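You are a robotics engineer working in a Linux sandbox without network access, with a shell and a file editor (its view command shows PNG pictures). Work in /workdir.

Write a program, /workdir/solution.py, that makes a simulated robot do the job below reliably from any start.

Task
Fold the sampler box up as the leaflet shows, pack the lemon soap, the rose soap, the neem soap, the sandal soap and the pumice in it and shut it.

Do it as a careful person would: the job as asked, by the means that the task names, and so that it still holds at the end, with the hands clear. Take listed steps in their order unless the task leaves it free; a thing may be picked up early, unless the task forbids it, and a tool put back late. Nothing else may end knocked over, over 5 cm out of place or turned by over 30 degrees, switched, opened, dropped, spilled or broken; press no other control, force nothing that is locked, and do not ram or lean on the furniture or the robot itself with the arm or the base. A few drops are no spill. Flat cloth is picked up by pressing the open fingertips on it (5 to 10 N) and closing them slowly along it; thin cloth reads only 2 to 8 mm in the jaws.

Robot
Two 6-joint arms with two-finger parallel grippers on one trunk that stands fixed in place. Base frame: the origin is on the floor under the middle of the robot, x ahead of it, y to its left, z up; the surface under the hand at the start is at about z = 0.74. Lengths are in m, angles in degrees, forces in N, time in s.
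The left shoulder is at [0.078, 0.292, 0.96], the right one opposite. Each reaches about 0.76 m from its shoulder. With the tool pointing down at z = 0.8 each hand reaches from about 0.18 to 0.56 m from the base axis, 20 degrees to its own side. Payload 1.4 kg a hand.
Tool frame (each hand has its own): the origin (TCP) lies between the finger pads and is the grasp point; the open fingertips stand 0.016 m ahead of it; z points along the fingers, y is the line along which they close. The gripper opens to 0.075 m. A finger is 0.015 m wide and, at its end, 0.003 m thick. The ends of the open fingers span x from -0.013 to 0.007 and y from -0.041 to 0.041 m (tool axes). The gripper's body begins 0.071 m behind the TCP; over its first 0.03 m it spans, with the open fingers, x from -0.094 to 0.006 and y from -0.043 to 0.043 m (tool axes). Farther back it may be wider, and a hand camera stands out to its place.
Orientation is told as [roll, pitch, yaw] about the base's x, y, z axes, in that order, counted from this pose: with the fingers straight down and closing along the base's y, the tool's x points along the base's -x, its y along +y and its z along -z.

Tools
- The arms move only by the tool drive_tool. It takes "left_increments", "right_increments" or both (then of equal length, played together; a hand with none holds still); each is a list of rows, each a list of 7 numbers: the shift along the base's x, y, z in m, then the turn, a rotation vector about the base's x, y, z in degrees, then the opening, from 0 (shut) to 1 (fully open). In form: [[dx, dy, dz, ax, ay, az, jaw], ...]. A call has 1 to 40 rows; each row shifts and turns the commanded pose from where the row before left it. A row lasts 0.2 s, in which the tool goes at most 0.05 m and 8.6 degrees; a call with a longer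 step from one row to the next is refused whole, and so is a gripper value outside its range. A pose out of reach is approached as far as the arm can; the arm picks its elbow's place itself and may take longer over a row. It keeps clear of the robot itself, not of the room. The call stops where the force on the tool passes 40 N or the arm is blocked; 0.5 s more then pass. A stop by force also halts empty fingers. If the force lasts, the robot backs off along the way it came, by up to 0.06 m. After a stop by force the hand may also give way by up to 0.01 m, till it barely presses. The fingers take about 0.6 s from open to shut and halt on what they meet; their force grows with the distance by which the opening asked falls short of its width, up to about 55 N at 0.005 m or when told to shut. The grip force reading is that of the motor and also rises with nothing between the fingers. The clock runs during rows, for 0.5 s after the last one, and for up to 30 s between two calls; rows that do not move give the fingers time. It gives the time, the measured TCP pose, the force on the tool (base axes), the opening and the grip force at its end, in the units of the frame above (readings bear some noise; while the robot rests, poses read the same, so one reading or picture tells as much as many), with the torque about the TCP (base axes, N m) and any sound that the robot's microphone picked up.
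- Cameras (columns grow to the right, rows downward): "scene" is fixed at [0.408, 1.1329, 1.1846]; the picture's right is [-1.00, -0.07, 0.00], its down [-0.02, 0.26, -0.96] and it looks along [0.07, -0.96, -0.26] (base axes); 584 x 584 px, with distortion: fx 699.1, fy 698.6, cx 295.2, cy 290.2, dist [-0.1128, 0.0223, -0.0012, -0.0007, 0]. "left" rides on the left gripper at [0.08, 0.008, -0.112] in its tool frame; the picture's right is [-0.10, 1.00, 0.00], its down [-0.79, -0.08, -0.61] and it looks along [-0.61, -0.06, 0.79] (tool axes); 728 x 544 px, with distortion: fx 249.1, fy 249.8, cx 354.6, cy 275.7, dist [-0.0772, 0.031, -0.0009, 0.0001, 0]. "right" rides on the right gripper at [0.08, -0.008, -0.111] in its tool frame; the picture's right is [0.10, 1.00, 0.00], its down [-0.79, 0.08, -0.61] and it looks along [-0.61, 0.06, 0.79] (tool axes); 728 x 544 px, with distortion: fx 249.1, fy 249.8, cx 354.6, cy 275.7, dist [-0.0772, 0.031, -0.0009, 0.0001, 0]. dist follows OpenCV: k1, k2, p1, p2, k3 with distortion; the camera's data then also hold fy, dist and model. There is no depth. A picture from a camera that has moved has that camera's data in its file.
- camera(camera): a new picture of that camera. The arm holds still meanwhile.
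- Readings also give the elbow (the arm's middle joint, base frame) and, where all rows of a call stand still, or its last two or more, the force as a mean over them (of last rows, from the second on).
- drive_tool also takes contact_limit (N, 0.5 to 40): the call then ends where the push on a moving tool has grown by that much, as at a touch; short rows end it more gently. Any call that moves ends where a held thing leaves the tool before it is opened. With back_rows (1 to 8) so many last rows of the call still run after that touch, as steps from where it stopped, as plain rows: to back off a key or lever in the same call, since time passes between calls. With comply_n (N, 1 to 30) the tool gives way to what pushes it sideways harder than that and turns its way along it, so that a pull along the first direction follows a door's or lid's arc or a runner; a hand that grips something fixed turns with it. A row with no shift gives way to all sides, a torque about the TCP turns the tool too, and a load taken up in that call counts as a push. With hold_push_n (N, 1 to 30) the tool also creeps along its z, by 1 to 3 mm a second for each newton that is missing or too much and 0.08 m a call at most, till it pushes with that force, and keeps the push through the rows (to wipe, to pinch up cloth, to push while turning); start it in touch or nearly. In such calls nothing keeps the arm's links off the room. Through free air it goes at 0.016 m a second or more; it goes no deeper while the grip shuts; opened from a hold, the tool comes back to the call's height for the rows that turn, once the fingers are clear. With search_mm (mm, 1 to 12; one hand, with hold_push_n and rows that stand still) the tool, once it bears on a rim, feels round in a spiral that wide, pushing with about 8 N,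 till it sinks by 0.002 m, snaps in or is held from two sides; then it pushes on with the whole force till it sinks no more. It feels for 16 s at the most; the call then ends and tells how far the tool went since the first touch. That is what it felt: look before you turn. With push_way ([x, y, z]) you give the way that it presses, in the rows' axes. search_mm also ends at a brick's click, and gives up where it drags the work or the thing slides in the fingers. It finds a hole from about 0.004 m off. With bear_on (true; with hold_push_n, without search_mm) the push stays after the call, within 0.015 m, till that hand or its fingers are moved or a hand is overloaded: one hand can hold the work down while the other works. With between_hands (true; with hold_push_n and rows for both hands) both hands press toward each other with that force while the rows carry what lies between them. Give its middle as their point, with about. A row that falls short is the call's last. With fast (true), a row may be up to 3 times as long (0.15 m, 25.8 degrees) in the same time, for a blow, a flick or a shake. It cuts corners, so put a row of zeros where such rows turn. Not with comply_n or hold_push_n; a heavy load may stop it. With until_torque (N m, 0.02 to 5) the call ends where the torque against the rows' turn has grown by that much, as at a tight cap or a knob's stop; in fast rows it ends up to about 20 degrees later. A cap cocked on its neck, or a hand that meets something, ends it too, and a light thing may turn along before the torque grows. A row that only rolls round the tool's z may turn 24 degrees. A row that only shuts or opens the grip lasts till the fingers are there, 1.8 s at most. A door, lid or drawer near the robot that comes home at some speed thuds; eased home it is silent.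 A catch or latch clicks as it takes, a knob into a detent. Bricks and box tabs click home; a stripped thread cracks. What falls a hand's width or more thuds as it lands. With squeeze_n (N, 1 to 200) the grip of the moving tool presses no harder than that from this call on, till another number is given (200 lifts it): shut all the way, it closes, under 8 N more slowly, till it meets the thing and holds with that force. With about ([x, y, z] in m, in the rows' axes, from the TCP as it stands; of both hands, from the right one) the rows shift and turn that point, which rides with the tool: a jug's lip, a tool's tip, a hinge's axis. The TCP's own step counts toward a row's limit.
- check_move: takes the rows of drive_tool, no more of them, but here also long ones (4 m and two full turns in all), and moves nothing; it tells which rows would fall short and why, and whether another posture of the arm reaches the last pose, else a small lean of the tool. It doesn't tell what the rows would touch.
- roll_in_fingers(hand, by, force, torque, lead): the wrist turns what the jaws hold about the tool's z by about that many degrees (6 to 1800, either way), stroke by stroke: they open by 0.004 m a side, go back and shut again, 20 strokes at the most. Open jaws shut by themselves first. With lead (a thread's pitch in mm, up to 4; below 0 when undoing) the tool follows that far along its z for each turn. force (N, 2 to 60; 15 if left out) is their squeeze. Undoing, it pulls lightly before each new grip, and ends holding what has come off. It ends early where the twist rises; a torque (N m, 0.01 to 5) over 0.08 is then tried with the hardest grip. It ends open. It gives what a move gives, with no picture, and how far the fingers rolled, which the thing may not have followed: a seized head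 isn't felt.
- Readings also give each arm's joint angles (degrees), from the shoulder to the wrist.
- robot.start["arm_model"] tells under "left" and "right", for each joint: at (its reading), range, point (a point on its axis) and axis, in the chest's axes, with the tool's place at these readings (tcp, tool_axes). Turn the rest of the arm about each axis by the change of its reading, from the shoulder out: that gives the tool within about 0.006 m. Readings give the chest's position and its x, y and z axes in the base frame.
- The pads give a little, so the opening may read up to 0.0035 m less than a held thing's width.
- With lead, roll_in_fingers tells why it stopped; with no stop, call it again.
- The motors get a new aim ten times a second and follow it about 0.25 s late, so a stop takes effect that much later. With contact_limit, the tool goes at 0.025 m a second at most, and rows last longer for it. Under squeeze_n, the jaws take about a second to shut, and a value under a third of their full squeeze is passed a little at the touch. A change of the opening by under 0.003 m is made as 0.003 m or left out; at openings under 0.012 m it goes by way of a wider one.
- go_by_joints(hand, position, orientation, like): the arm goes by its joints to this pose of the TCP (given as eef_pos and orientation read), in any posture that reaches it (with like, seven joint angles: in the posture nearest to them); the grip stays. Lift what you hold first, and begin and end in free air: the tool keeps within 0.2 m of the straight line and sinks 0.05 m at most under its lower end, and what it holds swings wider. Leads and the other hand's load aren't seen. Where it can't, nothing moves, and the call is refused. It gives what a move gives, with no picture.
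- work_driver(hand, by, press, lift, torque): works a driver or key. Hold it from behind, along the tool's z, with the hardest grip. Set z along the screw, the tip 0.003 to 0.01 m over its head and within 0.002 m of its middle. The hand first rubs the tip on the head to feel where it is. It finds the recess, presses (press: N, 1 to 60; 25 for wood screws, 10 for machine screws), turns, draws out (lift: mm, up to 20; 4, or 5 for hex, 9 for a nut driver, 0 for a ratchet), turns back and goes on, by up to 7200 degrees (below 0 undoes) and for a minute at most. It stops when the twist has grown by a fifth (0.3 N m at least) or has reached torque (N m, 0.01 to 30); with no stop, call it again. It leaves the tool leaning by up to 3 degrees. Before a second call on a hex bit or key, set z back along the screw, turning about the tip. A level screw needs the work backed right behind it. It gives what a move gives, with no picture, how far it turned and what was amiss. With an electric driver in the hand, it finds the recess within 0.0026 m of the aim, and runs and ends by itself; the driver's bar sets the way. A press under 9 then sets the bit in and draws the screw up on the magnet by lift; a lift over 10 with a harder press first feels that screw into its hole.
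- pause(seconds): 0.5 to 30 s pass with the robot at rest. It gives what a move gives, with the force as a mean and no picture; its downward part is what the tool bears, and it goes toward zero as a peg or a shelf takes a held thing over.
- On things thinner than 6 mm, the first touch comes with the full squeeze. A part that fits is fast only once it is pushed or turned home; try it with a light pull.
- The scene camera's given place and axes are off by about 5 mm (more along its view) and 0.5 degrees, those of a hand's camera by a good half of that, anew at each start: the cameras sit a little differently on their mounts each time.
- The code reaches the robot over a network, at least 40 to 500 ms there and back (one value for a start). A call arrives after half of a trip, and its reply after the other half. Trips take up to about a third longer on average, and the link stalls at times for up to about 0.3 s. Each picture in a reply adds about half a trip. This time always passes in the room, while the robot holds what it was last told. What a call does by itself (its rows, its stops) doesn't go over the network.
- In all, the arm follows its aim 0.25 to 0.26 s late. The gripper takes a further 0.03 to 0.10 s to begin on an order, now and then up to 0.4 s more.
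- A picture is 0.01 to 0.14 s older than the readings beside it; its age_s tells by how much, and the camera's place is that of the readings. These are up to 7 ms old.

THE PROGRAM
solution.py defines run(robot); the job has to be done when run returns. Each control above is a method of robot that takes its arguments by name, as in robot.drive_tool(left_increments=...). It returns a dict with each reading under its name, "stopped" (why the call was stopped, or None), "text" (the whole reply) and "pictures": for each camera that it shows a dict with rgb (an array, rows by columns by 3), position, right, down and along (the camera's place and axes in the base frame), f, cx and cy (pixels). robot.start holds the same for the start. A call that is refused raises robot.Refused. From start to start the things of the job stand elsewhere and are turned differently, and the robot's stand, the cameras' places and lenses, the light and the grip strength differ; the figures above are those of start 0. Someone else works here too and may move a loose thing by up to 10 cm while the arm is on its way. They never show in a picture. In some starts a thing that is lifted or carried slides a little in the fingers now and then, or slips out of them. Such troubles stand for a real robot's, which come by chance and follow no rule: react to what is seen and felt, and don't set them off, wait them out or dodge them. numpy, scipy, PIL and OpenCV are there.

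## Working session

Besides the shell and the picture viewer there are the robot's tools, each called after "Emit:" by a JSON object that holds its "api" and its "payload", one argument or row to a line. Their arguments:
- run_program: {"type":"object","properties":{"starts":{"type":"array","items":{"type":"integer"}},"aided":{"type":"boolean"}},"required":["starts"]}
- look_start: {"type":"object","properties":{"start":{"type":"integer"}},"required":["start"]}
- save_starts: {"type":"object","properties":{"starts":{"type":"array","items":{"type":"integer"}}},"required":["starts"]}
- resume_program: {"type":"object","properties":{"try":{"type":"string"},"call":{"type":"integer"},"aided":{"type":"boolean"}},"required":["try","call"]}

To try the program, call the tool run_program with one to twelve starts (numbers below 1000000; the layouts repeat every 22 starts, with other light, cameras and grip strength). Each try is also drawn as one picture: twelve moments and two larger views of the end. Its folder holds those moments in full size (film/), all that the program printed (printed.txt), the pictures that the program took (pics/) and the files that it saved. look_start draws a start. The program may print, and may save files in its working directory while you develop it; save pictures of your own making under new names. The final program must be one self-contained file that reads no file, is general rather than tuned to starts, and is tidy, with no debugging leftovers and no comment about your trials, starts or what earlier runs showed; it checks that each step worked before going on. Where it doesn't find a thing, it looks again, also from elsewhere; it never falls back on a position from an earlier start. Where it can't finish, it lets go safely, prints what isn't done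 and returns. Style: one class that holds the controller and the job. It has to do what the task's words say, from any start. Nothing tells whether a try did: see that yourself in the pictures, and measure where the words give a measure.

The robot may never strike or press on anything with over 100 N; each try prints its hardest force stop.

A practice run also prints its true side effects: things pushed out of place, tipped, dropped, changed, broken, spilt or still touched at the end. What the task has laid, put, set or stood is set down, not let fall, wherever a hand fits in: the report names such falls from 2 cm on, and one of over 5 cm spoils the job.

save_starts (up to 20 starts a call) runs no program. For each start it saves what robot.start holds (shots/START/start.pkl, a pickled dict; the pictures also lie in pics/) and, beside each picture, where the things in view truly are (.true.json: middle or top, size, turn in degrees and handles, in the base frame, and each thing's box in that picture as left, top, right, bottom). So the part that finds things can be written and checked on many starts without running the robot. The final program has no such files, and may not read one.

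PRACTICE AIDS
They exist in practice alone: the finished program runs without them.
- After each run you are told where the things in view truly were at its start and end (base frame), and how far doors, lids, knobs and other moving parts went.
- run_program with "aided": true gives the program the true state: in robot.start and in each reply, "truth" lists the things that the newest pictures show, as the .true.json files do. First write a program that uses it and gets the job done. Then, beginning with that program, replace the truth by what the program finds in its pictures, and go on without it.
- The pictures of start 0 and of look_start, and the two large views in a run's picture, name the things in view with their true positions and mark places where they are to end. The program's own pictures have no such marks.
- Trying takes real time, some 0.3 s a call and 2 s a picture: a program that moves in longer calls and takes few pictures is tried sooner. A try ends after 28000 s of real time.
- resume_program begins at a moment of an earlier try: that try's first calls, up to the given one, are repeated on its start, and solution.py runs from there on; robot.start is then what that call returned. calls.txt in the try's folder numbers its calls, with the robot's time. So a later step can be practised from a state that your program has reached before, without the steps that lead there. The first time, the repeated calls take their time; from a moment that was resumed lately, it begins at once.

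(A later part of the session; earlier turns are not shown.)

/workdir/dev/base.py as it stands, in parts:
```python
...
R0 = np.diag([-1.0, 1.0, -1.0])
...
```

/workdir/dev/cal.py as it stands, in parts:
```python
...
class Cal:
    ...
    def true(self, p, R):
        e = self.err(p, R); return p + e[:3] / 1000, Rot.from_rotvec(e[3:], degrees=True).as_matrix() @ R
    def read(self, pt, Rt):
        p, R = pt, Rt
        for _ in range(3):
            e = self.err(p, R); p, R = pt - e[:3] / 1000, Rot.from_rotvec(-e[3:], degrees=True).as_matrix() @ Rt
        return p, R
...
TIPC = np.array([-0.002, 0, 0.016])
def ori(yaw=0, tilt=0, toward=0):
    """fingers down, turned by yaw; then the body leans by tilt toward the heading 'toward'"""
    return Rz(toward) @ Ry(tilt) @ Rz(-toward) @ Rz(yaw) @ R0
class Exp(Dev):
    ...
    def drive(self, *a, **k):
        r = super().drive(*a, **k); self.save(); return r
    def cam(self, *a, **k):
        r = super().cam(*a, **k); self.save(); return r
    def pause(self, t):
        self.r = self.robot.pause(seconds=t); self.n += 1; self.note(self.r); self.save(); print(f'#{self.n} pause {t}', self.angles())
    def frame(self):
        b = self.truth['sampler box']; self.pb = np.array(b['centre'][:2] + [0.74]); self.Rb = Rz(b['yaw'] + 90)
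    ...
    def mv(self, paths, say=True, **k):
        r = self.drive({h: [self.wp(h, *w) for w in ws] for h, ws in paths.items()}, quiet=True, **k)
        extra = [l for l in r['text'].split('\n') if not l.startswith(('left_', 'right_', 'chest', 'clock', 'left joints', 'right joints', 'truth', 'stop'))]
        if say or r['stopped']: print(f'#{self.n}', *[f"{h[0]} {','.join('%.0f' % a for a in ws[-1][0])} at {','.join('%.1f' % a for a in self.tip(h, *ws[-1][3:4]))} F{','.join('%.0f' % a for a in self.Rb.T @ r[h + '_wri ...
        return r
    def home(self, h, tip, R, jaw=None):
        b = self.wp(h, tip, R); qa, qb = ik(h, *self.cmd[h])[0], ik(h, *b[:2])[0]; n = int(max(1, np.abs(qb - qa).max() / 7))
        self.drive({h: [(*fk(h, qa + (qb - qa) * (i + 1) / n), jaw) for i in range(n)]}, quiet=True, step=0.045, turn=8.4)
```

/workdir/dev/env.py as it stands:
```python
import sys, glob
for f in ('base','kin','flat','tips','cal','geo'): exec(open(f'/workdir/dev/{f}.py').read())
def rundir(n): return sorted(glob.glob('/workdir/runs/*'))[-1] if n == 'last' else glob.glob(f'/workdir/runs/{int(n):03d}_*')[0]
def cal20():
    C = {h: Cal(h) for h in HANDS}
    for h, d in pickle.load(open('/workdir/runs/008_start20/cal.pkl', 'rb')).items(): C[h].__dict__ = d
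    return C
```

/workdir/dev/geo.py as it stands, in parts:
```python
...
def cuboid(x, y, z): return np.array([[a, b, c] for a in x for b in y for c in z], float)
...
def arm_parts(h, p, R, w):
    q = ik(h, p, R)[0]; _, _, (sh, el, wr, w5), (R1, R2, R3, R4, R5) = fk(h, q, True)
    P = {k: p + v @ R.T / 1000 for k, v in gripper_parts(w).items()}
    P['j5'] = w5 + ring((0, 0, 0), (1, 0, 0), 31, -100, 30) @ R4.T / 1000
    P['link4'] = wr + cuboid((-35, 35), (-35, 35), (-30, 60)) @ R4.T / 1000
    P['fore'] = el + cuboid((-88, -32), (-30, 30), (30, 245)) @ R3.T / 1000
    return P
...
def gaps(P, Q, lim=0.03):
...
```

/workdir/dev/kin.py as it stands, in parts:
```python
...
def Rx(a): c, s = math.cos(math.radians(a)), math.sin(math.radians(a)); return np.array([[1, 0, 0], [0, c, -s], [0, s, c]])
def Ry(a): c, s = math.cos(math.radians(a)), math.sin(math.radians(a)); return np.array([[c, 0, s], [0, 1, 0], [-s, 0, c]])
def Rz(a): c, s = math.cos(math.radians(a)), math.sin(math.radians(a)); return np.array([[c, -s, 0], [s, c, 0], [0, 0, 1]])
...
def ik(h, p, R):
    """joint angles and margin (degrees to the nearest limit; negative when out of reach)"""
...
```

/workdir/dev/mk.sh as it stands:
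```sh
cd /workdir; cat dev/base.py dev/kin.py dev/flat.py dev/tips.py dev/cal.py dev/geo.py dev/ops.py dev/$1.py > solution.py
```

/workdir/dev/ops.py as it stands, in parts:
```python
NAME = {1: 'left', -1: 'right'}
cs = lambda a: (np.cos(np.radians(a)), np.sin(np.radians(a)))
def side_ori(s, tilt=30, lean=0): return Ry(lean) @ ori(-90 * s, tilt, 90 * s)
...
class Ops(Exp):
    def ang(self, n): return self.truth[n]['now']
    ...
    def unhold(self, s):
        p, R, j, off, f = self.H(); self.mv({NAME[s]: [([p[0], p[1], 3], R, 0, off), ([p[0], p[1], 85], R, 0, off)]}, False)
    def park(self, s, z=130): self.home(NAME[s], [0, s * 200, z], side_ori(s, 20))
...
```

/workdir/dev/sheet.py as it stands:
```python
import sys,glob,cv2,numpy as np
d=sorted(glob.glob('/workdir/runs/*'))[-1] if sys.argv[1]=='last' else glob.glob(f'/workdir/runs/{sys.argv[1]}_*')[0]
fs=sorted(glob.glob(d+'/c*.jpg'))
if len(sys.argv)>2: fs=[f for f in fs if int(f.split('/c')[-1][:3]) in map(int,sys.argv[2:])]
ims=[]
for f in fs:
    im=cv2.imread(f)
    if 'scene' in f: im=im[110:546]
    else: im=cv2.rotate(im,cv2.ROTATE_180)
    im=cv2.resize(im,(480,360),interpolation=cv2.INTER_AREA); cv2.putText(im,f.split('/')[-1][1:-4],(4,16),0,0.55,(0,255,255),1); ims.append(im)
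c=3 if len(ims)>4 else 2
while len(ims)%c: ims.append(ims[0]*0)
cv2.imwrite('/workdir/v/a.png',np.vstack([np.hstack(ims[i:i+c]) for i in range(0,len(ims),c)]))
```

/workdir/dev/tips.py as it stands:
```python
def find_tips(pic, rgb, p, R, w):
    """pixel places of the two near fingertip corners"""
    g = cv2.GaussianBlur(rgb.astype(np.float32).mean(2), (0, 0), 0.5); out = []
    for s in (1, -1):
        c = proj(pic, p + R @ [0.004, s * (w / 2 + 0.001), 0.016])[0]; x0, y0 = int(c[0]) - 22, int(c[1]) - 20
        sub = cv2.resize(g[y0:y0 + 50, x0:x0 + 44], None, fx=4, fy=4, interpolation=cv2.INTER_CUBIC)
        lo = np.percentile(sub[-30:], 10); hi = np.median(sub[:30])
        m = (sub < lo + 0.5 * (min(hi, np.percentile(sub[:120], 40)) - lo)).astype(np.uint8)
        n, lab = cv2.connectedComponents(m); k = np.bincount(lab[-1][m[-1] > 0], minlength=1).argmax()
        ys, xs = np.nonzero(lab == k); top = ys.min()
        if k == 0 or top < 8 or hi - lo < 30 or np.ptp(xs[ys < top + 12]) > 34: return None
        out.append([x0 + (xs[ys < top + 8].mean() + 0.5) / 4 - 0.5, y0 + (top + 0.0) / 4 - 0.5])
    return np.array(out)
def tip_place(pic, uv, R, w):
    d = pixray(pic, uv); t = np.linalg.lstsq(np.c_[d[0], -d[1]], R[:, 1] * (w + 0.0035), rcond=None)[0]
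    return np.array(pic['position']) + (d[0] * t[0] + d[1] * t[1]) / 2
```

View /workdir/v/leaf.png

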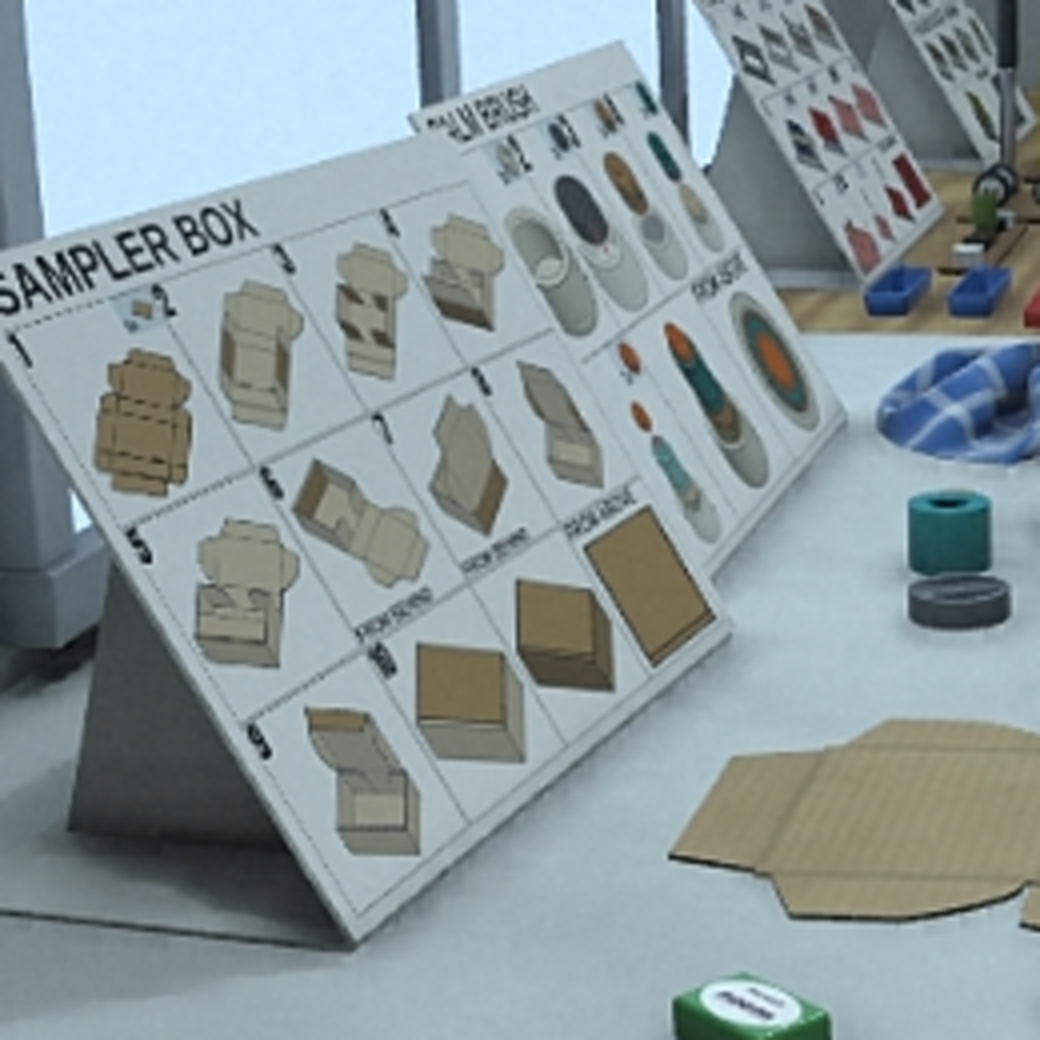

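View /workdir/runs/022_start20/film.png

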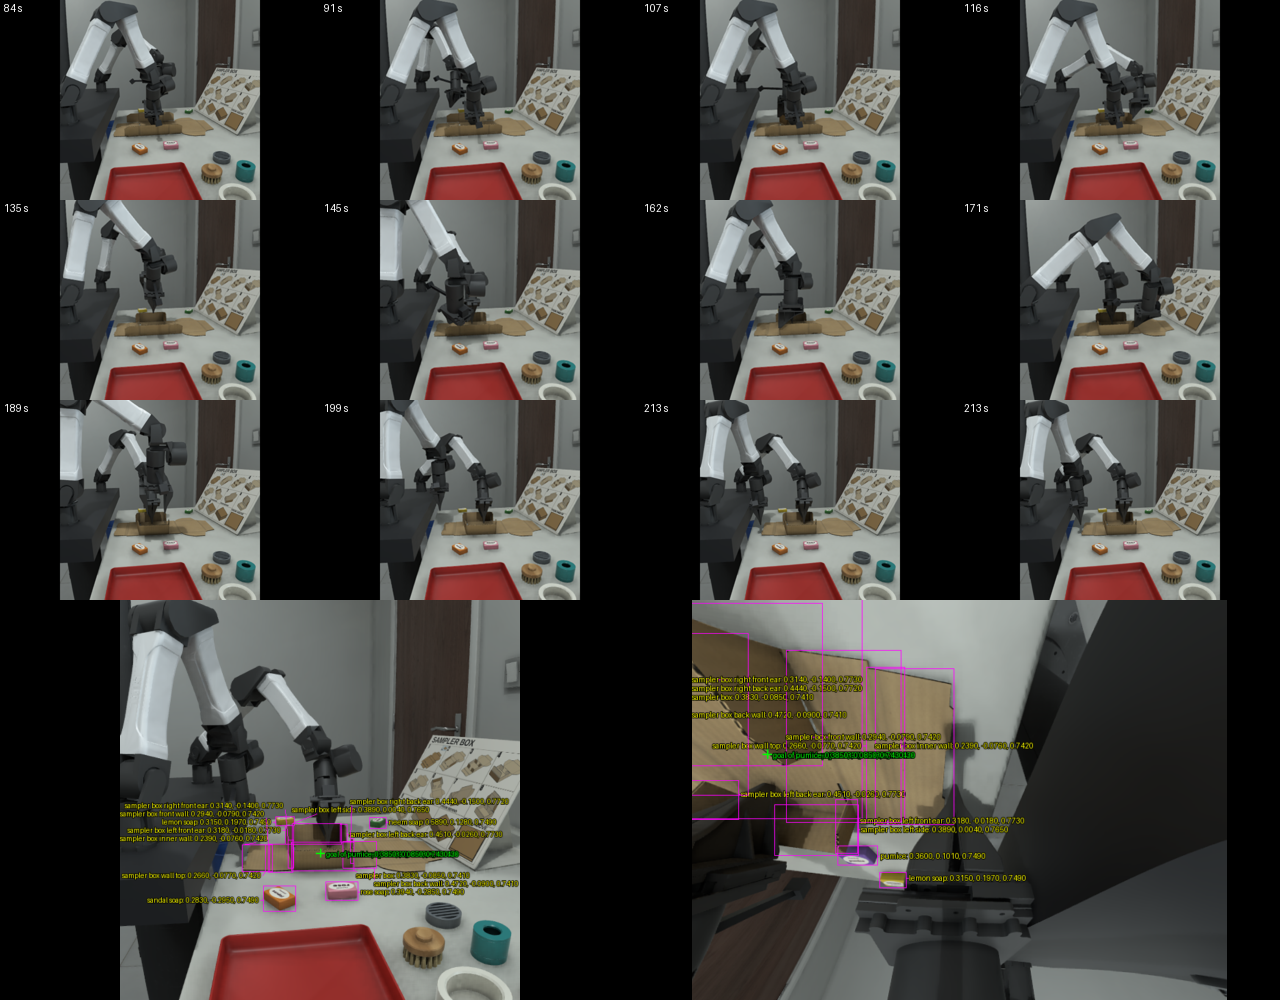

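```bash
cd /workdir; cat runs/022_start20/log.txt; cat runs/021_start20/log.txt | tail -30
```

```text
#82 l 50,45,2 at 36.4,48.6,-0.3 F-6,0,10   B[383, -84, 741] -94 t0 LBE=85 LFE=74 LS=73 RBE=83 RFE=81 RS=75
#86 l 25,38,2 at 20.0,40.8,-2.2 F0,2,22   B[383, -84, 741] -94 t0 LBE=85 LFE=74 LS=73 RBE=83 RFE=81 RS=75
[ 0.0025  0.0008 -0.0161]
#88 r -173,-10,5 at -174.0,-9.9,5.1 F0,-0,1   B[383, -84, 741] -94 t0 LBE=85 LFE=74 LS=73 RBE=83 RFE=81
#89 r -171,-10,-1 at -172.4,-10.2,0.3 F-1,0,4   B[383, -84, 741] -94 t0 LBE=85 LFE=74 LS=73 RBE=83 RFE=81
#90 r -166,-10,0 at -163.3,-9.1,1.8 F-5,-1,-0 l 25,38,2 at 15.6,41.1,-3.8 F3,2,19   B[383, -84, 741] -94 t0 LBE=85 LFE=74 LS=73 RBE=83 RFE=81
#91 r -166,-10,9 at -162.7,-9.4,11.0 F-6,-0,-0   B[383, -84, 741] -94 t0 FW=3 IW=3 LBE=85 LFE=74 LS=73 RBE=83 RFE=81 WT=3
#92 r -165,-10,18 at -161.0,-9.4,19.8 F-6,-1,2   B[383, -85, 741] -94 t0 FW=6 IW=5 LBE=85 LFE=74 LS=73 RBE=83 RFE=81 WT=6
#93 r -163,-10,26 at -159.9,-9.7,23.7 F-5,-1,-0   B[383, -85, 741] -94 t0 FW=8 IW=6 LBE=85 LFE=74 LS=73 RBE=83 RFE=81 WT=6
#94 r -160,-10,35 at -159.9,-9.7,23.7 F-5,0,1   B[383, -85, 741] -94 t0 FW=8 IW=6 LBE=85 LFE=74 LS=73 RBE=83 RFE=81 WT=6
#95 r -157,-10,43 at -159.9,-9.7,23.7 F-5,0,0   B[383, -85, 741] -94 t0 FW=8 IW=6 LBE=85 LFE=74 LS=73 RBE=83 RFE=81 WT=6
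#96 r -153,-10,51 at -159.9,-9.8,23.7 F-6,-0,-0   B[383, -85, 741] -94 t0 FW=8 IW=6 LBE=85 LFE=74 LS=73 RBE=83 RFE=81 WT=6
#97 r -175,-10,45 at -174.0,-7.4,22.0 F-0,0,0 l 25,38,2 at 19.2,41.2,-2.8 F-0,1,20  right hand out of reach, approached as far as the arm can: row 5 (row 5: the arm would meet the robot's body; short by 0.009 m and 2.0 degrees) B[383, -85, 741] -94 t0 IW=1 LBE=85 LFE=74 LS=73 RBE=83 RFE=81
#38 r 0,-45,2 at -1.4,-46.1,2.4 F1,-2,15   B[349, -85, 741] -91 t0 LS=76 RS=79
#41 l -96,51,22 at -96.0,51.2,22.2 F-1,2,0   B[349, -85, 741] -91 t0 LFE=46 LS=84 RS=79
#42 l -68,76,33 at -70.6,73.6,34.9 F-3,-0,2   B[350, -86, 741] -91 t0 LFE=100 LS=92 RS=79
#43 l -51,73,33 at -61.7,72.5,35.3 F-2,1,3   B[351, -85, 741] -92 t0 LFE=127 LS=92 RS=79
#44 pause 6 B[351, -85, 741] -92 t0 LFE=127 LS=92 RS=79
B[351, -85, 741] -92 t0 LFE=74 LS=76 RS=79
#50 l 96,54,20 at 94.8,53.3,19.1 F-2,1,0   B[351, -85, 741] -92 t0 LBE=51 LS=78 RS=79
#51 l 52,76,33 at 47.6,78.3,32.2 F2,-2,0   B[351, -85, 741] -92 t0 LBE=117 LFE=74 LS=71 RS=79
#52 l 35,73,33 at 39.7,72.5,31.3 F3,-2,-1   B[351, -85, 741] -92 t0 LBE=145 LFE=74 LS=87 RS=79
#53 pause 6 B[351, -85, 741] -92 t0 LBE=145 LFE=74 LS=87 RS=79
B[351, -85, 741] -92 t0 LBE=85 LFE=74 LS=73 RS=79
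#62 l 0,45,2 at -2.4,46.0,-0.3 F-0,1,15   B[351, -85, 741] -91 t0 LBE=85 LFE=74 LS=73 RS=79
#65 r -96,-51,22 at -96.1,-51.5,22.9 F-0,-1,-1   B[351, -85, 741] -92 t0 LBE=85 LFE=74 LS=73 RFE=46 RS=85
#66 r -68,-76,33 at -76.0,-78.7,36.1 F-3,-0,3   B[351, -83, 741] -92 t0 LBE=85 LFE=74 LS=73 RFE=92 RS=92
#67 r -51,-73,33 at -57.7,-73.9,36.3 F-2,-0,1   B[351, -83, 741] -92 t0 LBE=85 LFE=74 LS=73 RFE=138 RS=91
#68 pause 6 B[351, -83, 741] -92 t0 LBE=85 LFE=74 LS=73 RFE=139 RS=91
B[351, -83, 741] -92 t0 LBE=85 LFE=74 LS=73 RFE=81 RS=78
#73 r 96,-54,20 at 94.2,-51.5,21.0 F4,-0,-1   B[351, -83, 741] -92 t0 LBE=85 LFE=74 LS=73 RBE=54 RS=79
#74 r 52,-76,33 at 49.1,-77.6,33.5 F3,-0,0   B[351, -83, 741] -92 t0 LBE=85 LFE=74 LS=73 RBE=115 RFE=81 RS=73
#75 r 35,-73,33 at 41.3,-74.3,32.7 F2,0,0   B[351, -83, 741] -92 t0 LBE=85 LFE=74 LS=73 RBE=144 RFE=81 RS=88
#76 pause 6 B[351, -83, 741] -92 t0 LBE=85 LFE=74 LS=73 RBE=144 RFE=81 RS=88
B[351, -83, 741] -92 t0 LBE=85 LFE=74 LS=73 RBE=83 RFE=81 RS=75
```

```bash
cd /workdir; cat >> dev/ops.py <<'EOF'
    def pinch(self, s, u=-20, r=22, pitch=0, a=None):
        """take side wall s between the fingers; returns a waypoint maker"""
        g = NAME[s]; self.frame(); a = self.ang(NAME[s] + ' side') if a is None else a; c, n = cs(a)
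        R = Rx(-s * (90 - a)) @ Ry(pitch) @ R0; P = lambda r: np.array([u, s * (81.5 + r * c), 1.5 + r * n])
        self.home(g, P(85), R, 0.45); self.mv({g: [(P(r), R, 0.45, TIPC)]}, False); self.mv({g: [(P(r), R, 0, TIPC)]})
        def G(tip=0, cu=0, f=(0, 0, 0), jaw=0, d=(0, 0, 0), r=r):
            T = Ry(tip); c0 = np.array([cu, 0, 1.5]); return (c0 + T @ (P(r) - c0) + d, T @ R, jaw, TIPC, list(f))
        self.G = G; self.H = lambda fu=0, fv=0, fz=15: G(f=(fu, fv, -fz))
EOF
cat > dev/e12.py <<'EOF'
def run(robot):
    D = Ops(robot, (21, 81)); off = np.array([0.004, 0, 0.016]); L = side_ori(1)
    D.H = lambda: ([0, 45, 2], L, 0, off, None); D.unhold(1); D.park(-1); D.pinch(1, pitch=10); G = D.G
    for a in (10, 20, 30, 40, 50, 60):
        D.mv({'left': [G(-a + 5, -64.5, (0, 0, -6)), G(-a, -64.5, (0, 0, -6))]}, step=0.006)
    D.pause(5); D.cam('scene')
    D.mv({'left': [G(-a, -64.5, (0, 0, -3)) for a in range(55, -1, -5)]}, step=0.008); D.mv({'left': [D.H()]}); D.cam('scene')
EOF
sh dev/mk.sh e12
```

```text
(no output)
```

Emit:
{"api": "resume_program", "payload": {
  "try": "021_start20",
  "call": 81,
  "aided": true
}}

```text
start 20: the program ran to its end; ended at 213 s after 16 calls; force stops 0; side effects: sampler left side is still touched; picture: runs/023_start20/film.png
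truly, at the start (base frame, m): sampler box middle [0.349, -0.086, 0.741], turned -91.0 degrees; lemon soap middle [0.315, 0.197, 0.749], turned 10.0 degrees; sampler box inside top [0.35, -0.086, 0.743], turned -91.0 degrees; rose soap middle [0.394, -0.285, 0.749], turned 177.0 degrees; neem soap middle [0.589, 0.128, 0.749], turned 51.0 degrees; sandal soap middle [0.283, -0.295, 0.749], turned -59.0 degrees; pumice middle [0.36, 0.101, 0.749], turned -167.0 degrees; sampler box right side middle [0.347, -0.192, 0.741], turned to -0.0 degrees (shut 90.0, open 0.0); sampler box left front ear middle [0.26, 0.022, 0.741], turned to -0.0 degrees (shut 90.0, open 0.0); sampler box left side middle [0.35, 0.021, 0.741], turned to -0.0 degrees (shut 90.0, open 0.0); sampler box right front ear middle [0.257, -0.19, 0.741], turned to -0.0 degrees (shut 90.0, open 0.0); sampler box right back ear middle [0.436, -0.193, 0.741], turned to 0.0 degrees (shut 90.0, open 0.0); sampler box front wall middle [0.259, -0.084, 0.741], turned to -0.0 degrees (shut 90.0, open 0.0); sampler box back wall middle [0.438, -0.087, 0.741], turned to -0.0 degrees (shut 90.0, open 0.0); sampler box wall top middle [0.232, -0.084, 0.741], turned to -0.0 degrees (shut 90.0, open 0.0); sampler box inner wall middle [0.204, -0.083, 0.741], turned to 0.0 degrees (shut 90.0, open 0.0)
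truly, at the end (base frame, m): sampler box middle [0.349, -0.081, 0.741], turned -93.0 degrees; lemon soap middle [0.315, 0.197, 0.749], turned 10.0 degrees; sampler box inside top [0.35, -0.081, 0.743], turned -93.0 degrees; rose soap middle [0.394, -0.285, 0.749], turned 177.0 degrees; neem soap middle [0.589, 0.128, 0.749], turned 51.0 degrees; sandal soap middle [0.283, -0.295, 0.749], turned -59.0 degrees; sampler box left side middle [0.353, 0.008, 0.765], turned to 73.1 degrees (shut 90.0, open 0.0); sampler box left front ear middle [0.282, -0.015, 0.773], turned to 73.4 degrees (shut 90.0, open 0.0); sampler box left back ear middle [0.415, -0.021, 0.773], turned to 85.1 degrees (shut 90.0, open 0.0); sampler box front wall middle [0.26, -0.076, 0.748], turned to 15.9 degrees (shut 90.0, open 0.0); sampler box wall top middle [0.234, -0.075, 0.756], turned to 0.5 degrees (shut 90.0, open 0.0); sampler box back wall middle [0.438, -0.085, 0.741], turned to 0.0 degrees (shut 90.0, open 0.0); sampler box inner wall middle [0.207, -0.073, 0.764], turned to 0.0 degrees (shut 90.0, open 0.0); sampler box right front ear middle [0.28, -0.137, 0.773], turned to 80.6 degrees (shut 90.0, open 0.0); sampler box right side middle [0.344, -0.168, 0.765], turned to 75.0 degrees (shut 90.0, open 0.0); sampler box right back ear middle [0.41, -0.145, 0.772], turned to 82.7 degrees (shut 90.0, open 0.0)
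truly, parts that move: sampler box right side turns from 90 (shut) to 0 (open) degrees: -0 at the start, -0 to 75 on the way, 75 at the end; sampler box left front ear turns from 90 (shut) to 0 (open) degrees: -0 at the start, -0 to 73.9 on the way, 73.4 at the end; sampler box left side turns from 90 (shut) to 0 (open) degrees: -0 at the start, -0 to 73.1 on the way, 73.1 at the end; sampler box right front ear turns from 90 (shut) to 0 (open) degrees: -0 at the start, -0 to 81.2 on the way, 80.6 at the end; sampler box right back ear turns from 90 (shut) to 0 (open) degrees: 0 at the start, 0 to 82.8 on the way, 82.7 at the end; sampler box front wall turns from 90 (shut) to 0 (open) degrees: -0 at the start, -0 to 32.9 on the way, 15.9 at the end; sampler box back wall turns from 90 (shut) to 0 (open) degrees: -0 at the start, -0.8 to -0 on the way, 0 at the end; sampler box wall top turns from 90 (shut) to 0 (open) degrees: -0 at the start, -0 to 0.5 on the way, 0.5 at the end
```

```bash
cd /workdir; cat $(ls -d runs/* | tail -1)/log.txt; python3 dev/sheet.py last
```

```text
#86 l -20,88,23 at -21.0,87.9,21.8 F-1,0,3   B[351, -83, 742] -92 t0 LBE=85 LFE=74 LS=73 RBE=83 RFE=81 RS=75
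#87 l -24,88,30 at -26.5,88.9,27.6 F3,0,6   B[351, -82, 751] -92 t9 BW=-1 FW=9 LBE=85 LFE=74 LS=73 RBE=83 RFE=81 RS=75
#88 l -30,88,36 at -32.7,89.1,34.0 F2,-0,5   B[347, -81, 762] -91 t19 BW=-1 FW=19 LBE=85 LFE=74 LS=73 RBE=83 RFE=81 RS=75
#89 l -36,88,42 at -39.6,88.5,39.6 F2,-1,3   B[342, -81, 773] -91 t29 BW=-1 FW=29 LBE=85 LFE=74 LS=73 RBE=83 RFE=81 RS=75
#90 l -44,88,46 at -42.9,88.9,40.8 F1,-0,6  left hand out of reach, approached as far as the arm can: row 4 (row 4: the arm would meet the robot's body; short by 0.004 m and 2.0 degrees) B[340, -81, 777] -91 t33 BW=-1 FW=33 LBE=85 LFE=73 LS=73 RBE=83 RFE=81 RS=75
#91 l -52,88,49 at -42.9,89.0,40.8 F2,-0,6  left hand out of reach, approached as far as the arm can: row 1 (row 1: the arm would meet the robot's body; short by 0.005 m and 2.0 degrees) B[340, -81, 777] -91 t33 BW=-1 FW=33 LBE=85 LFE=73 LS=73 RBE=83 RFE=81 RS=75
#92 l -60,88,51 at -42.9,88.9,40.8 F2,-0,5  left hand out of reach, approached as far as the arm can: row 1 (row 1: the arm would meet the robot's body; short by 0.005 m and 3.0 degrees) B[340, -81, 777] -91 t33 BW=-1 FW=33 LBE=85 LFE=73 LS=73 RBE=83 RFE=81 RS=75
#93 pause 5 B[340, -81, 777] -91 t33 BW=-1 FW=33 LBE=85 LFE=73 LS=73 RBE=83 RFE=81 RS=75
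#95 l -20,88,23 at -42.9,89.0,40.8 F1,-0,4  left hand out of reach, approached as far as the arm can: row 1 (row 1: the arm would meet the robot's body; short by 0.007 m and 5.0 degrees) B[340, -81, 777] -91 t33 BW=-1 FW=33 LBE=85 LFE=73 LS=73 RBE=83 RFE=81 RS=75
#96 l -20,88,23 at -22.9,93.5,19.1 F-1,-0,16   B[349, -81, 741] -93 t0 FW=16 LBE=85 LFE=73 LS=73 RBE=83 RFE=81 RS=75
```

View /workdir/v/a.png

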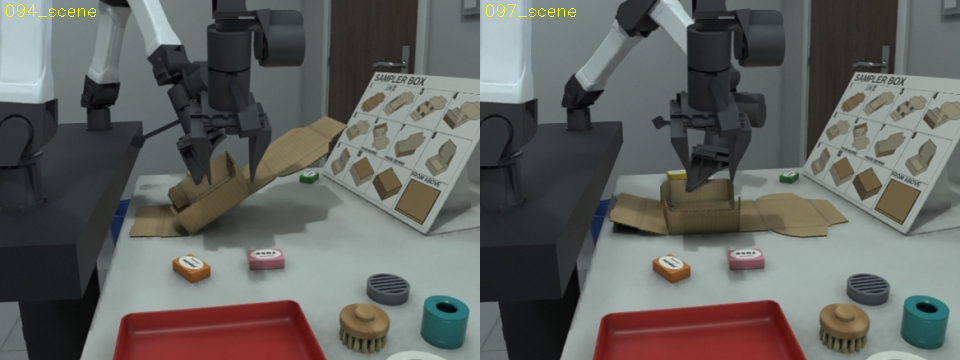

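```bash
cd /workdir; python3 - <<'EOF'
import json,glob,numpy as np
for s in range(22):
    T={}
    for f in glob.glob(f'shots/{s}/**/*.true.json',recursive=True):
        d=json.load(open(f)); d=d if isinstance(d,list) else d.get('things',d)
        for t in d: T[t['name']]=t
    b=T.get('sampler box')
    oth={k:v for k,v in T.items() if not k.startswith('sampler')}
    print(s,np.round(np.array(b['centre'])*1000).astype(int)[:2],round((b['yaw']+90+180)%360-180),{k.split()[0]:tuple(int(x*1000) for x in v.get('centre',v.get('top'))[:2]) for k,v in oth.items()})
EOF
```

```text
0 [430  -1] 1 {'lemon': (334, 197), 'rose': (461, -211), 'neem': (627, 235), 'sandal': (368, -192), 'pumice': (493, 192)}
1 [415 -55] 12 {'lemon': (317, 212), 'rose': (315, -247), 'neem': (500, 223), 'sandal': (311, -318), 'pumice': (428, 207)}
2 [464 -68] 174 {'lemon': (292, 175), 'rose': (388, -307), 'neem': (218, 152), 'sandal': (287, -242), 'pumice': (385, 175)}
3 [401 -44] 0 {'lemon': (463, 152), 'rose': (420, -282), 'neem': (366, 163), 'sandal': (687, -238), 'pumice': (628, 173)}
4 [455  81] -8 {'lemon': (325, 270), 'rose': (357, -201), 'neem': (517, 283), 'sandal': (569, -116), 'pumice': (610, 264)}
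5 [314 -45] 5 {'lemon': (500, 256), 'rose': (330, -234), 'neem': (275, 206), 'sandal': (568, -260), 'pumice': (380, 165)}
6 [381 -91] -15 {'lemon': (229, 129), 'rose': (247, -261), 'neem': (298, 153), 'sandal': (389, -365), 'pumice': (493, 126)}
7 [395 -22] -13 {'lemon': (366, 201), 'rose': (594, -285), 'neem': (275, 199), 'sandal': (308, -264), 'pumice': (590, 183)}
8 [450  46] 25 {'lemon': (341, 297), 'rose': (458, -200), 'neem': (516, 280), 'sandal': (363, -239), 'pumice': (412, 248)}
9 [461  59] -5 {'lemon': (531, 232), 'rose': (309, -189), 'neem': (312, 237), 'sandal': (453, -141), 'pumice': (403, 251)}
10 [379  16] -13 {'lemon': (287, 250), 'rose': (273, -173), 'neem': (361, 209), 'sandal': (453, -177), 'pumice': (465, 211)}
11 [ 367 -115] -175 {'lemon': (282, 71), 'rose': (293, -310), 'neem': (266, 172), 'sandal': (220, -306), 'pumice': (379, 141)}
12 [403 -18] -12 {'lemon': (341, 193), 'rose': (663, -262), 'neem': (545, 215), 'sandal': (393, -246), 'pumice': (464, 200), 'red': (402, -480), 'bristle': (565, -425), 'drip': (575, -530)}
13 [439 144] 5 {'lemon': (320, 323), 'rose': (293, -192), 'neem': (453, 348), 'sandal': (485, -145), 'pumice': (592, 326)}
14 [ 453 -155] -10 {'lemon': (709, 11), 'rose': (427, -352), 'neem': (569, 17), 'sandal': (524, -386), 'pumice': (384, 109)}
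15 [322 -90] 8 {'lemon': (262, 107), 'rose': (557, -259), 'neem': (210, 196), 'sandal': (425, -266), 'pumice': (537, 97)}
16 [ 447 -135] 13 {'lemon': (535, 78), 'rose': (383, -357), 'neem': (418, 91), 'sandal': (592, -308), 'pumice': (297, 46)}
17 [432  33] -17 {'lemon': (433, 296), 'rose': (403, -143), 'neem': (347, 272), 'sandal': (543, -215), 'pumice': (630, 264)}
18 [294 -65] -16 {'lemon': (540, 86), 'rose': (567, -248), 'neem': (333, 188), 'sandal': (249, -272), 'pumice': (524, 184)}
19 [396  35] -14 {'lemon': (503, 334), 'rose': (383, -178), 'neem': (607, 293), 'sandal': (485, -220), 'pumice': (376, 251)}
20 [349 -86] -1 {'lemon': (315, 197), 'rose': (394, -285), 'neem': (589, 128), 'sandal': (283, -295), 'pumice': (360, 101)}
21 [ 466 -124] -31 {'lemon': (419, 82), 'rose': (522, -410), 'neem': (542, 71), 'sandal': (424, -340), 'pumice': (620, 54)}
```

```bash
cd /workdir; cat > dev/e13.py <<'EOF'
import re
def run(robot):
    D = Ops(robot); out = []
    D.drive({'right': [([0.3, -0.45, 1.0], R0, 0)], 'left': [([0.35, 0.1, 0.95], R0, 0)]}, quiet=True)
    h = 'left'; p0, Rc = D.cmd[h]
    for y in (0.0, 0.15, 0.3):
      for name, R in (('def', R0), ('def-30', Ry(-30) @ R0), ('def-55', Ry(-55) @ R0), ('side', side_ori(1, 20)), ('side-30', side_ori(1, 20, -30)), ('roll', ori(0, 45, 90))):
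        for z in (0.76, 0.80, 0.85):
            a = np.array([0.42, y, z]); w = Rot.from_matrix(R @ Rc.T).as_rotvec(degrees=True)
            rows = [[*(np.array([0.42, y, 0.95]) - p0), *w, 0], [0, 0, z - 0.95, 0, 0, 0, 0]] + [[-0.007, 0, 0, 0, 0, 0, 0]] * 38
            r = robot.check_move(left_increments=[[float(x) for x in q] for q in rows])
            m = re.search(r'row (\d+): ([^;]*); short by ([\d.]+)', r['text'])
            if not out: print(r['text'], [k for k in r])
            if m:
                k = int(m[1]); p = a - [0.007 * (k - 2), 0, 0]; out.append((p, R, m[2], float(m[3])))
                P = arm_parts(h, p, R, 0); 
                low = {n: v[v[:, 2] < 0.93] for n, v in P.items()}; n = min((n for n in low if len(low[n])), key=lambda n: low[n][:, 0].min())
                print(y, name, z, k, round(p[0], 3), m[2][-22:], m[3], n, low[n][low[n][:, 0].argmin()])
            else: print(y, name, z, r['text'][:100])
    pickle.dump(out, open('probe.pkl', 'wb'))
EOF
sh dev/mk.sh e13
```

```text
(no output)
```

Emit:
{"api": "run_program", "payload": {
  "starts": [20],
  "aided": true
}}

```text
start 20: the program ran to its end; ended at 6 s after 55 calls; force stops 0; side effects: none; picture: runs/024_start20/film.png
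truly, at the start (base frame, m): sampler box middle [0.349, -0.086, 0.741], turned -91.0 degrees; lemon soap middle [0.315, 0.197, 0.749], turned 10.0 degrees; sampler box inside top [0.35, -0.086, 0.743], turned -91.0 degrees; rose soap middle [0.394, -0.285, 0.749], turned 177.0 degrees; neem soap middle [0.589, 0.128, 0.749], turned 51.0 degrees; sandal soap middle [0.283, -0.295, 0.749], turned -59.0 degrees; pumice middle [0.36, 0.101, 0.749], turned -167.0 degrees; sampler box right side middle [0.347, -0.192, 0.741], turned to -0.0 degrees (shut 90.0, open 0.0); sampler box left front ear middle [0.26, 0.022, 0.741], turned to -0.0 degrees (shut 90.0, open 0.0); sampler box left side middle [0.35, 0.021, 0.741], turned to -0.0 degrees (shut 90.0, open 0.0); sampler box right front ear middle [0.257, -0.19, 0.741], turned to -0.0 degrees (shut 90.0, open 0.0); sampler box right back ear middle [0.436, -0.193, 0.741], turned to 0.0 degrees (shut 90.0, open 0.0); sampler box front wall middle [0.259, -0.084, 0.741], turned to -0.0 degrees (shut 90.0, open 0.0); sampler box back wall middle [0.438, -0.087, 0.741], turned to -0.0 degrees (shut 90.0, open 0.0); sampler box wall top middle [0.232, -0.084, 0.741], turned to -0.0 degrees (shut 90.0, open 0.0); sampler box inner wall middle [0.204, -0.083, 0.741], turned to 0.0 degrees (shut 90.0, open 0.0)
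truly, at the end (base frame, m): sampler box middle [0.349, -0.086, 0.741], turned -91.0 degrees; lemon soap middle [0.315, 0.197, 0.749], turned 10.0 degrees; sampler box inside top [0.35, -0.086, 0.743], turned -91.0 degrees; rose soap middle [0.394, -0.285, 0.749], turned 177.0 degrees; neem soap middle [0.589, 0.128, 0.749], turned 51.0 degrees; sandal soap middle [0.283, -0.295, 0.749], turned -59.0 degrees; pumice middle [0.36, 0.101, 0.749], turned -167.0 degrees; sampler box left side middle [0.35, 0.021, 0.741], turned to -0.0 degrees (shut 90.0, open 0.0); sampler box left back ear middle [0.439, 0.019, 0.741], turned to 0.0 degrees (shut 90.0, open 0.0); sampler box left front ear middle [0.26, 0.022, 0.741], turned to -0.0 degrees (shut 90.0, open 0.0); red tray middle [0.302, -0.53, 0.754], turned -90.0 degrees; sampler box left lid wing middle [0.526, 0.007, 0.741], turned to 0.0 degrees (shut 90.0, open 0.0); bristle head middle [0.465, -0.475, 0.758], turned -90.0 degrees; sampler box back wall middle [0.438, -0.087, 0.741], turned to -0.0 degrees (shut 90.0, open 0.0); sampler box front wall middle [0.259, -0.084, 0.741], turned to -0.0 degrees (shut 90.0, open 0.0); sampler box wall top middle [0.232, -0.084, 0.741], turned to -0.0 degrees (shut 90.0, open 0.0)
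truly, parts that move: sampler box right side turns from 90 (shut) to 0 (open) degrees: -0 at the start, -0 to -0 on the way, -0 at the end; sampler box left front ear turns from 90 (shut) to 0 (open) degrees: -0 at the start, -0 to -0 on the way, -0 at the end; sampler box left side turns from 90 (shut) to 0 (open) degrees: -0 at the start, -0 to -0 on the way, -0 at the end; sampler box right front ear turns from 90 (shut) to 0 (open) degrees: -0 at the start, -0 to -0 on the way, -0 at the end; sampler box right back ear turns from 90 (shut) to 0 (open) degrees: 0 at the start, 0 to 0 on the way, 0 at the end; sampler box front wall turns from 90 (shut) to 0 (open) degrees: -0 at the start, -0 to -0 on the way, -0 at the end; sampler box back wall turns from 90 (shut) to 0 (open) degrees: -0 at the start, -0 to -0 on the way, -0 at the end; sampler box wall top turns from 90 (shut) to 0 (open) degrees: -0 at the start, -0 to -0 on the way, -0 at the end
```

```bash
cd /workdir; cat $(ls -d runs/* | tail -1)/log.txt
```

```text
left hand would fall short: row 1, 2, 38, 39, 40 (row 1: joint 4 at its end (1 is at the shoulder); short by 0.041 m and 0.0 degrees; no clear posture reaches the last pose from here; it does with the tool turned by [0.0, 30.0, 0.0] degrees about the base axes) ['stopped', 'text', 'left hand would fall short', 'truth', 'pictures']
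0.0 def 0.76 1 0.427 (1 is at the shoulder) 0.041 cam [ 0.325 -0.018  0.863]
0.0 def 0.8 1 0.427 (1 is at the shoulder) 0.041 cam [ 0.325 -0.018  0.903]
0.0 def 0.85 1 0.427 (1 is at the shoulder) 0.041 body [ 0.419 -0.043  0.912]
0.0 def-30 0.76 18 0.308  meet the robot's body 0.007 cam [ 0.1532 -0.018   0.8242]
0.0 def-30 0.8 18 0.308  meet the robot's body 0.007 cam [ 0.1532 -0.018   0.8642]
0.0 def-30 0.85 38 0.168  meet the robot's body 0.008 cam [ 0.0132 -0.018   0.9142]
0.0 def-55 0.76 21 0.287  meet the robot's body 0.009 cam [ 0.1195 -0.018   0.7527]
0.0 def-55 0.8 16 0.322  meet the robot's body 0.004 cam [ 0.1545 -0.018   0.7927]
0.0 def-55 0.85 17 0.315  meet the robot's body 0.01 cam [ 0.1475 -0.018   0.8427]
0.0 side 0.76 33 0.203  meet the robot's body 0.006 body [0.16   0.0287 0.8155]
0.0 side 0.8 35 0.189  meet the robot's body 0.01 body [0.146  0.0287 0.8555]
0.0 side 0.85 38 0.168  meet the robot's body 0.003 body [0.125  0.0287 0.9055]
0.0 side-30 0.76 26 0.252  meet the robot's body 0.004 link4 [0.1205 0.0382 0.9025]
0.0 side-30 0.8 29 0.231  meet the robot's body 0.009 j5 [0.1149 0.0252 0.9194]
0.0 side-30 0.85 37 0.175  meet the robot's body 0.005 body [ 0.0922 -0.069   0.9074]
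0.0 roll 0.76 25 0.259  meet the robot's body 0.008 cam [0.157  0.0601 0.8456]
0.0 roll 0.8 38 0.168  meet the robot's body 0.004 cam [0.066  0.0601 0.8856]
0.0 roll 0.85 38 0.168  meet the robot's body 0.003 cam [0.066  0.0856 0.9101]
0.15 def 0.76 38 0.168  meet the robot's body 0.003 cam [0.066 0.132 0.863]
0.15 def 0.8 38 0.168  meet the robot's body 0.004 cam [0.066 0.132 0.903]
0.15 def 0.85 38 0.168  meet the robot's body 0.004 body [0.16  0.107 0.912]
0.15 def-30 0.76 18 0.308  meet the robot's body 0.007 cam [0.1532 0.132  0.8242]
0.15 def-30 0.8 18 0.308  meet the robot's body 0.007 cam [0.1532 0.132  0.8642]
0.15 def-30 0.85 38 0.168  meet the robot's body 0.008 cam [0.0132 0.132  0.9142]
0.15 def-55 0.76 21 0.287  meet the robot's body 0.009 cam [0.1195 0.132  0.7527]
0.15 def-55 0.8 16 0.322  meet the robot's body 0.004 cam [0.1545 0.132  0.7927]
0.15 def-55 0.85 17 0.315  meet the robot's body 0.01 cam [0.1475 0.132  0.8427]
0.15 side 0.76 33 0.203  meet the robot's body 0.006 body [0.16   0.1787 0.8155]
0.15 side 0.8 35 0.189  meet the robot's body 0.01 body [0.146  0.1787 0.8555]
0.15 side 0.85 38 0.168  meet the robot's body 0.003 body [0.125  0.1787 0.9055]
0.15 side-30 0.76 26 0.252  meet the robot's body 0.004 link4 [0.1161 0.1727 0.9001]
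0.15 side-30 0.8 29 0.231  meet the robot's body 0.009 j5 [0.1145 0.1649 0.9182]
0.15 side-30 0.85 37 0.175  meet the robot's body 0.005 body [0.0922 0.081  0.9074]
0.15 roll 0.76 25 0.259  meet the robot's body 0.008 cam [0.157  0.2101 0.8456]
0.15 roll 0.8 34 0.196  meet the robot's body 0.006 cam [0.094  0.2101 0.8856]
0.15 roll 0.85 36 0.182  meet the robot's body 0.005 cam [0.08   0.2356 0.9101]
0.3 def 0.76 33 0.203  meet the robot's body 0.004 cam [0.101 0.282 0.863]
0.3 def 0.8 32 0.21  meet the robot's body 0.007 cam [0.108 0.282 0.903]
0.3 def 0.85 30 0.224  meet the robot's body 0.004 body [0.216 0.257 0.912]
0.3 def-30 0.76 18 0.308  meet the robot's body 0.007 cam [0.1532 0.282  0.8242]
0.3 def-30 0.8 18 0.308  meet the robot's body 0.007 cam [0.1532 0.282  0.8642]
0.3 def-30 0.85 26 0.252  meet the robot's body 0.01 cam [0.0972 0.282  0.9142]
0.3 def-55 0.76 16 0.322 (1 is at the shoulder) 0.009 link4 [0.1057 0.265  0.9224]
0.3 def-55 0.8 15 0.329 (1 is at the shoulder) 0.005 cam [0.1615 0.282  0.7927]
0.3 def-55 0.85 17 0.315  meet the robot's body 0.01 cam [0.1475 0.282  0.8427]
0.3 side 0.76 33 0.203  meet the robot's body 0.006 body [0.16   0.3287 0.8155]
0.3 side 0.8 35 0.189  meet the robot's body 0.01 body [0.146  0.3287 0.8555]
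0.3 side 0.85 38 0.168  meet the robot's body 0.003 body [0.125  0.3287 0.9055]
0.3 side-30 0.76 23 0.273 (1 is at the shoulder) 0.008 link4 [0.1459 0.3457 0.9046]
0.3 side-30 0.8 26 0.252 (1 is at the shoulder) 0.008 j5 [0.1455 0.3364 0.9169]
0.3 side-30 0.85 30 0.224  meet the robot's body 0.008 body [0.1412 0.231  0.9074]
0.3 roll 0.76 25 0.259  meet the robot's body 0.008 cam [0.157  0.3601 0.8456]
0.3 roll 0.8 36 0.182  meet the robot's body 0.004 cam [0.08   0.3601 0.8856]
0.3 roll 0.85 38 0.168  meet the robot's body 0.003 cam [0.066  0.3856 0.9101]
```

```bash
cd /workdir
cat > dev/plan.py <<'EOF'
exec(open('/workdir/dev/env.py').read()); exec(open('/workdir/dev/ops.py').read())
BEAM = {'beam': cuboid((-0.2, 0.155), (-0.5, 0.5), (0.772, 0.853))}
def world(box, tip, R, off=TIPC):
    Rb = Rz(box[2]); Rw = Rb @ R; return np.array([box[0], box[1], 0.74]) + Rb @ np.array(tip) / 1000 - Rw @ off, Rw
def check(box, L=None, Rr=None):
    out = []; P = {}
    for h, w in (('left', L), ('right', Rr)):
        if w is None: continue
        p, R = world(box, w[0], w[1], *w[3:4]); q, m = ik(h, p, R); P[h] = arm_parts(h, p, R, (w[2] or 0) * 75); g = gaps(P[h], BEAM, 0.06)
        out.append(f"{h[0]} m{m:.0f} beam{g[0][0] if g else 60:.0f} low{min(v[:, 2].min() for k, v in P[h].items() if 'finger' not in k) * 1000 - 740:.0f}")
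    if len(P) == 2: g = gaps(P['left'], P['right'], 0.08); out.append(f'gap {g[0][0]:.0f} {g[0][1]}/{g[0][2]}' if g else 'gap 80')
    return ' '.join(out)
EOF
python3 - <<'EOF'
exec(open('/workdir/dev/plan.py').read())
for box in [(0.395,-0.083,-2),(0.40,0,0),(0.40,-0.15,-10),(0.40,-0.1,-31),(0.40,-0.12,13),(0.4,0.0,-17)]:
  print(box)
  for u,pitch in ((-20,10),(20,0)):
    L=([u,88,23],Rx(-17)@Ry(pitch)@R0,0)
    for v,t in ((-10,15),(-35,20)):
        print('  ',u,pitch,v,t,[check(box,L,([a,v,z],side_ori(-1,t),j)).split(' r ')[1] for a,z,j in ((-150,45,0),(-45,60,0.6),(-61,15,0))])
EOF
```

```text
(0.395, -0.083, -2)
   -20 10 -10 15 ['m41 beam46 low112 gap 52 cam/body', 'm54 beam60 low127 gap 23 body/base-1', 'm56 beam60 low82 gap 10 body/body']
   -20 10 -35 20 ['m33 beam45 low110 gap 80', 'm56 beam60 low125 gap 56 body/base-1', 'm49 beam60 low80 gap 44 body/body']
   20 0 -10 15 ['m41 beam46 low112 gap 51 cam/body', 'm54 beam60 low127 gap 25 body/base-1', 'm56 beam60 low82 gap 30 body/body']
   20 0 -35 20 ['m33 beam45 low110 gap 80', 'm56 beam60 low125 gap 56 body/base-1', 'm49 beam60 low80 gap 52 body/body']
(0.4, 0, 0)
   -20 10 -10 15 ['m57 beam52 low112 gap 52 cam/body', 'm50 beam60 low127 gap 23 body/base-1', 'm60 beam60 low82 gap 10 body/body']
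   -20 10 -35 20 ['m47 beam52 low110 gap 80', 'm56 beam60 low125 gap 56 body/base-1', 'm63 beam60 low80 gap 44 body/body']
   20 0 -10 15 ['m57 beam52 low112 gap 51 cam/body', 'm50 beam60 low127 gap 25 body/base-1', 'm60 beam60 low82 gap 30 body/body']
   20 0 -35 20 ['m47 beam52 low110 gap 80', 'm56 beam60 low125 gap 56 body/base-1', 'm63 beam60 low80 gap 52 body/body']
(0.4, -0.15, -10)
   -20 10 -10 15 ['m34 beam48 low112 gap 52 cam/body', 'm55 beam60 low127 gap 23 body/base-1', 'm48 beam60 low82 gap 10 body/body']
   -20 10 -35 20 ['m26 beam43 low110 gap 80', 'm49 beam60 low125 gap 56 body/base-1', 'm42 beam60 low80 gap 44 body/body']
   20 0 -10 15 ['m34 beam48 low112 gap 51 cam/body', 'm55 beam60 low127 gap 25 body/base-1', 'm48 beam60 low82 gap 30 body/body']
   20 0 -35 20 ['m26 beam43 low110 gap 80', 'm49 beam60 low125 gap 56 body/base-1', 'm42 beam60 low80 gap 52 body/body']
(0.4, -0.1, -31)
   -20 10 -10 15 ['m54 beam35 low112 gap 38 fore/j5', 'm59 beam60 low127 gap 23 body/base-1', 'm58 beam60 low82 gap 10 body/body']
   -20 10 -35 20 ['m41 beam14 low110 gap 76 fore/j5', 'm51 beam60 low125 gap 56 body/base-1', 'm46 beam60 low80 gap 44 body/body']
   20 0 -10 15 ['m54 beam35 low112 gap 41 fore/j5', 'm59 beam60 low127 gap 25 body/base-1', 'm58 beam60 low82 gap 30 body/body']
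   20 0 -35 20 ['m41 beam14 low110 gap 80 fore/j5', 'm51 beam60 low125 gap 56 body/base-1', 'm46 beam60 low80 gap 52 body/body']
(0.4, -0.12, 13)
   -20 10 -10 15 ['m33 beam54 low112 gap 52 cam/body', 'm43 beam60 low127 gap 23 body/base-1', 'm43 beam60 low82 gap 10 body/body']
   -20 10 -35 20 ['m31 beam60 low110 gap 80', 'm36 beam60 low125 gap 56 body/base-1', 'm36 beam60 low80 gap 44 body/body']
   20 0 -10 15 ['m33 beam54 low112 gap 51 cam/body', 'm43 beam60 low127 gap 25 body/base-1', 'm43 beam60 low82 gap 30 body/body']
   20 0 -35 20 ['m31 beam60 low110 gap 80', 'm36 beam60 low125 gap 56 body/base-1', 'm36 beam60 low80 gap 52 body/body']
(0.4, 0.0, -17)
   -20 10 -10 15 ['m61 beam48 low112 gap 52 cam/body', 'm52 beam60 low127 gap 23 body/base-1', 'm62 beam60 low82 gap 10 body/body']
   -20 10 -35 20 ['m54 beam35 low110 gap 80', 'm62 beam60 low125 gap 56 body/base-1', 'm62 beam60 low80 gap 44 body/body']
   20 0 -10 15 ['m61 beam48 low112 gap 51 cam/body', 'm52 beam60 low127 gap 25 body/base-1', 'm62 beam60 low82 gap 30 body/body']
   20 0 -35 20 ['m54 beam35 low110 gap 80', 'm62 beam60 low125 gap 56 body/base-1', 'm62 beam60 low80 gap 52 body/body']
```

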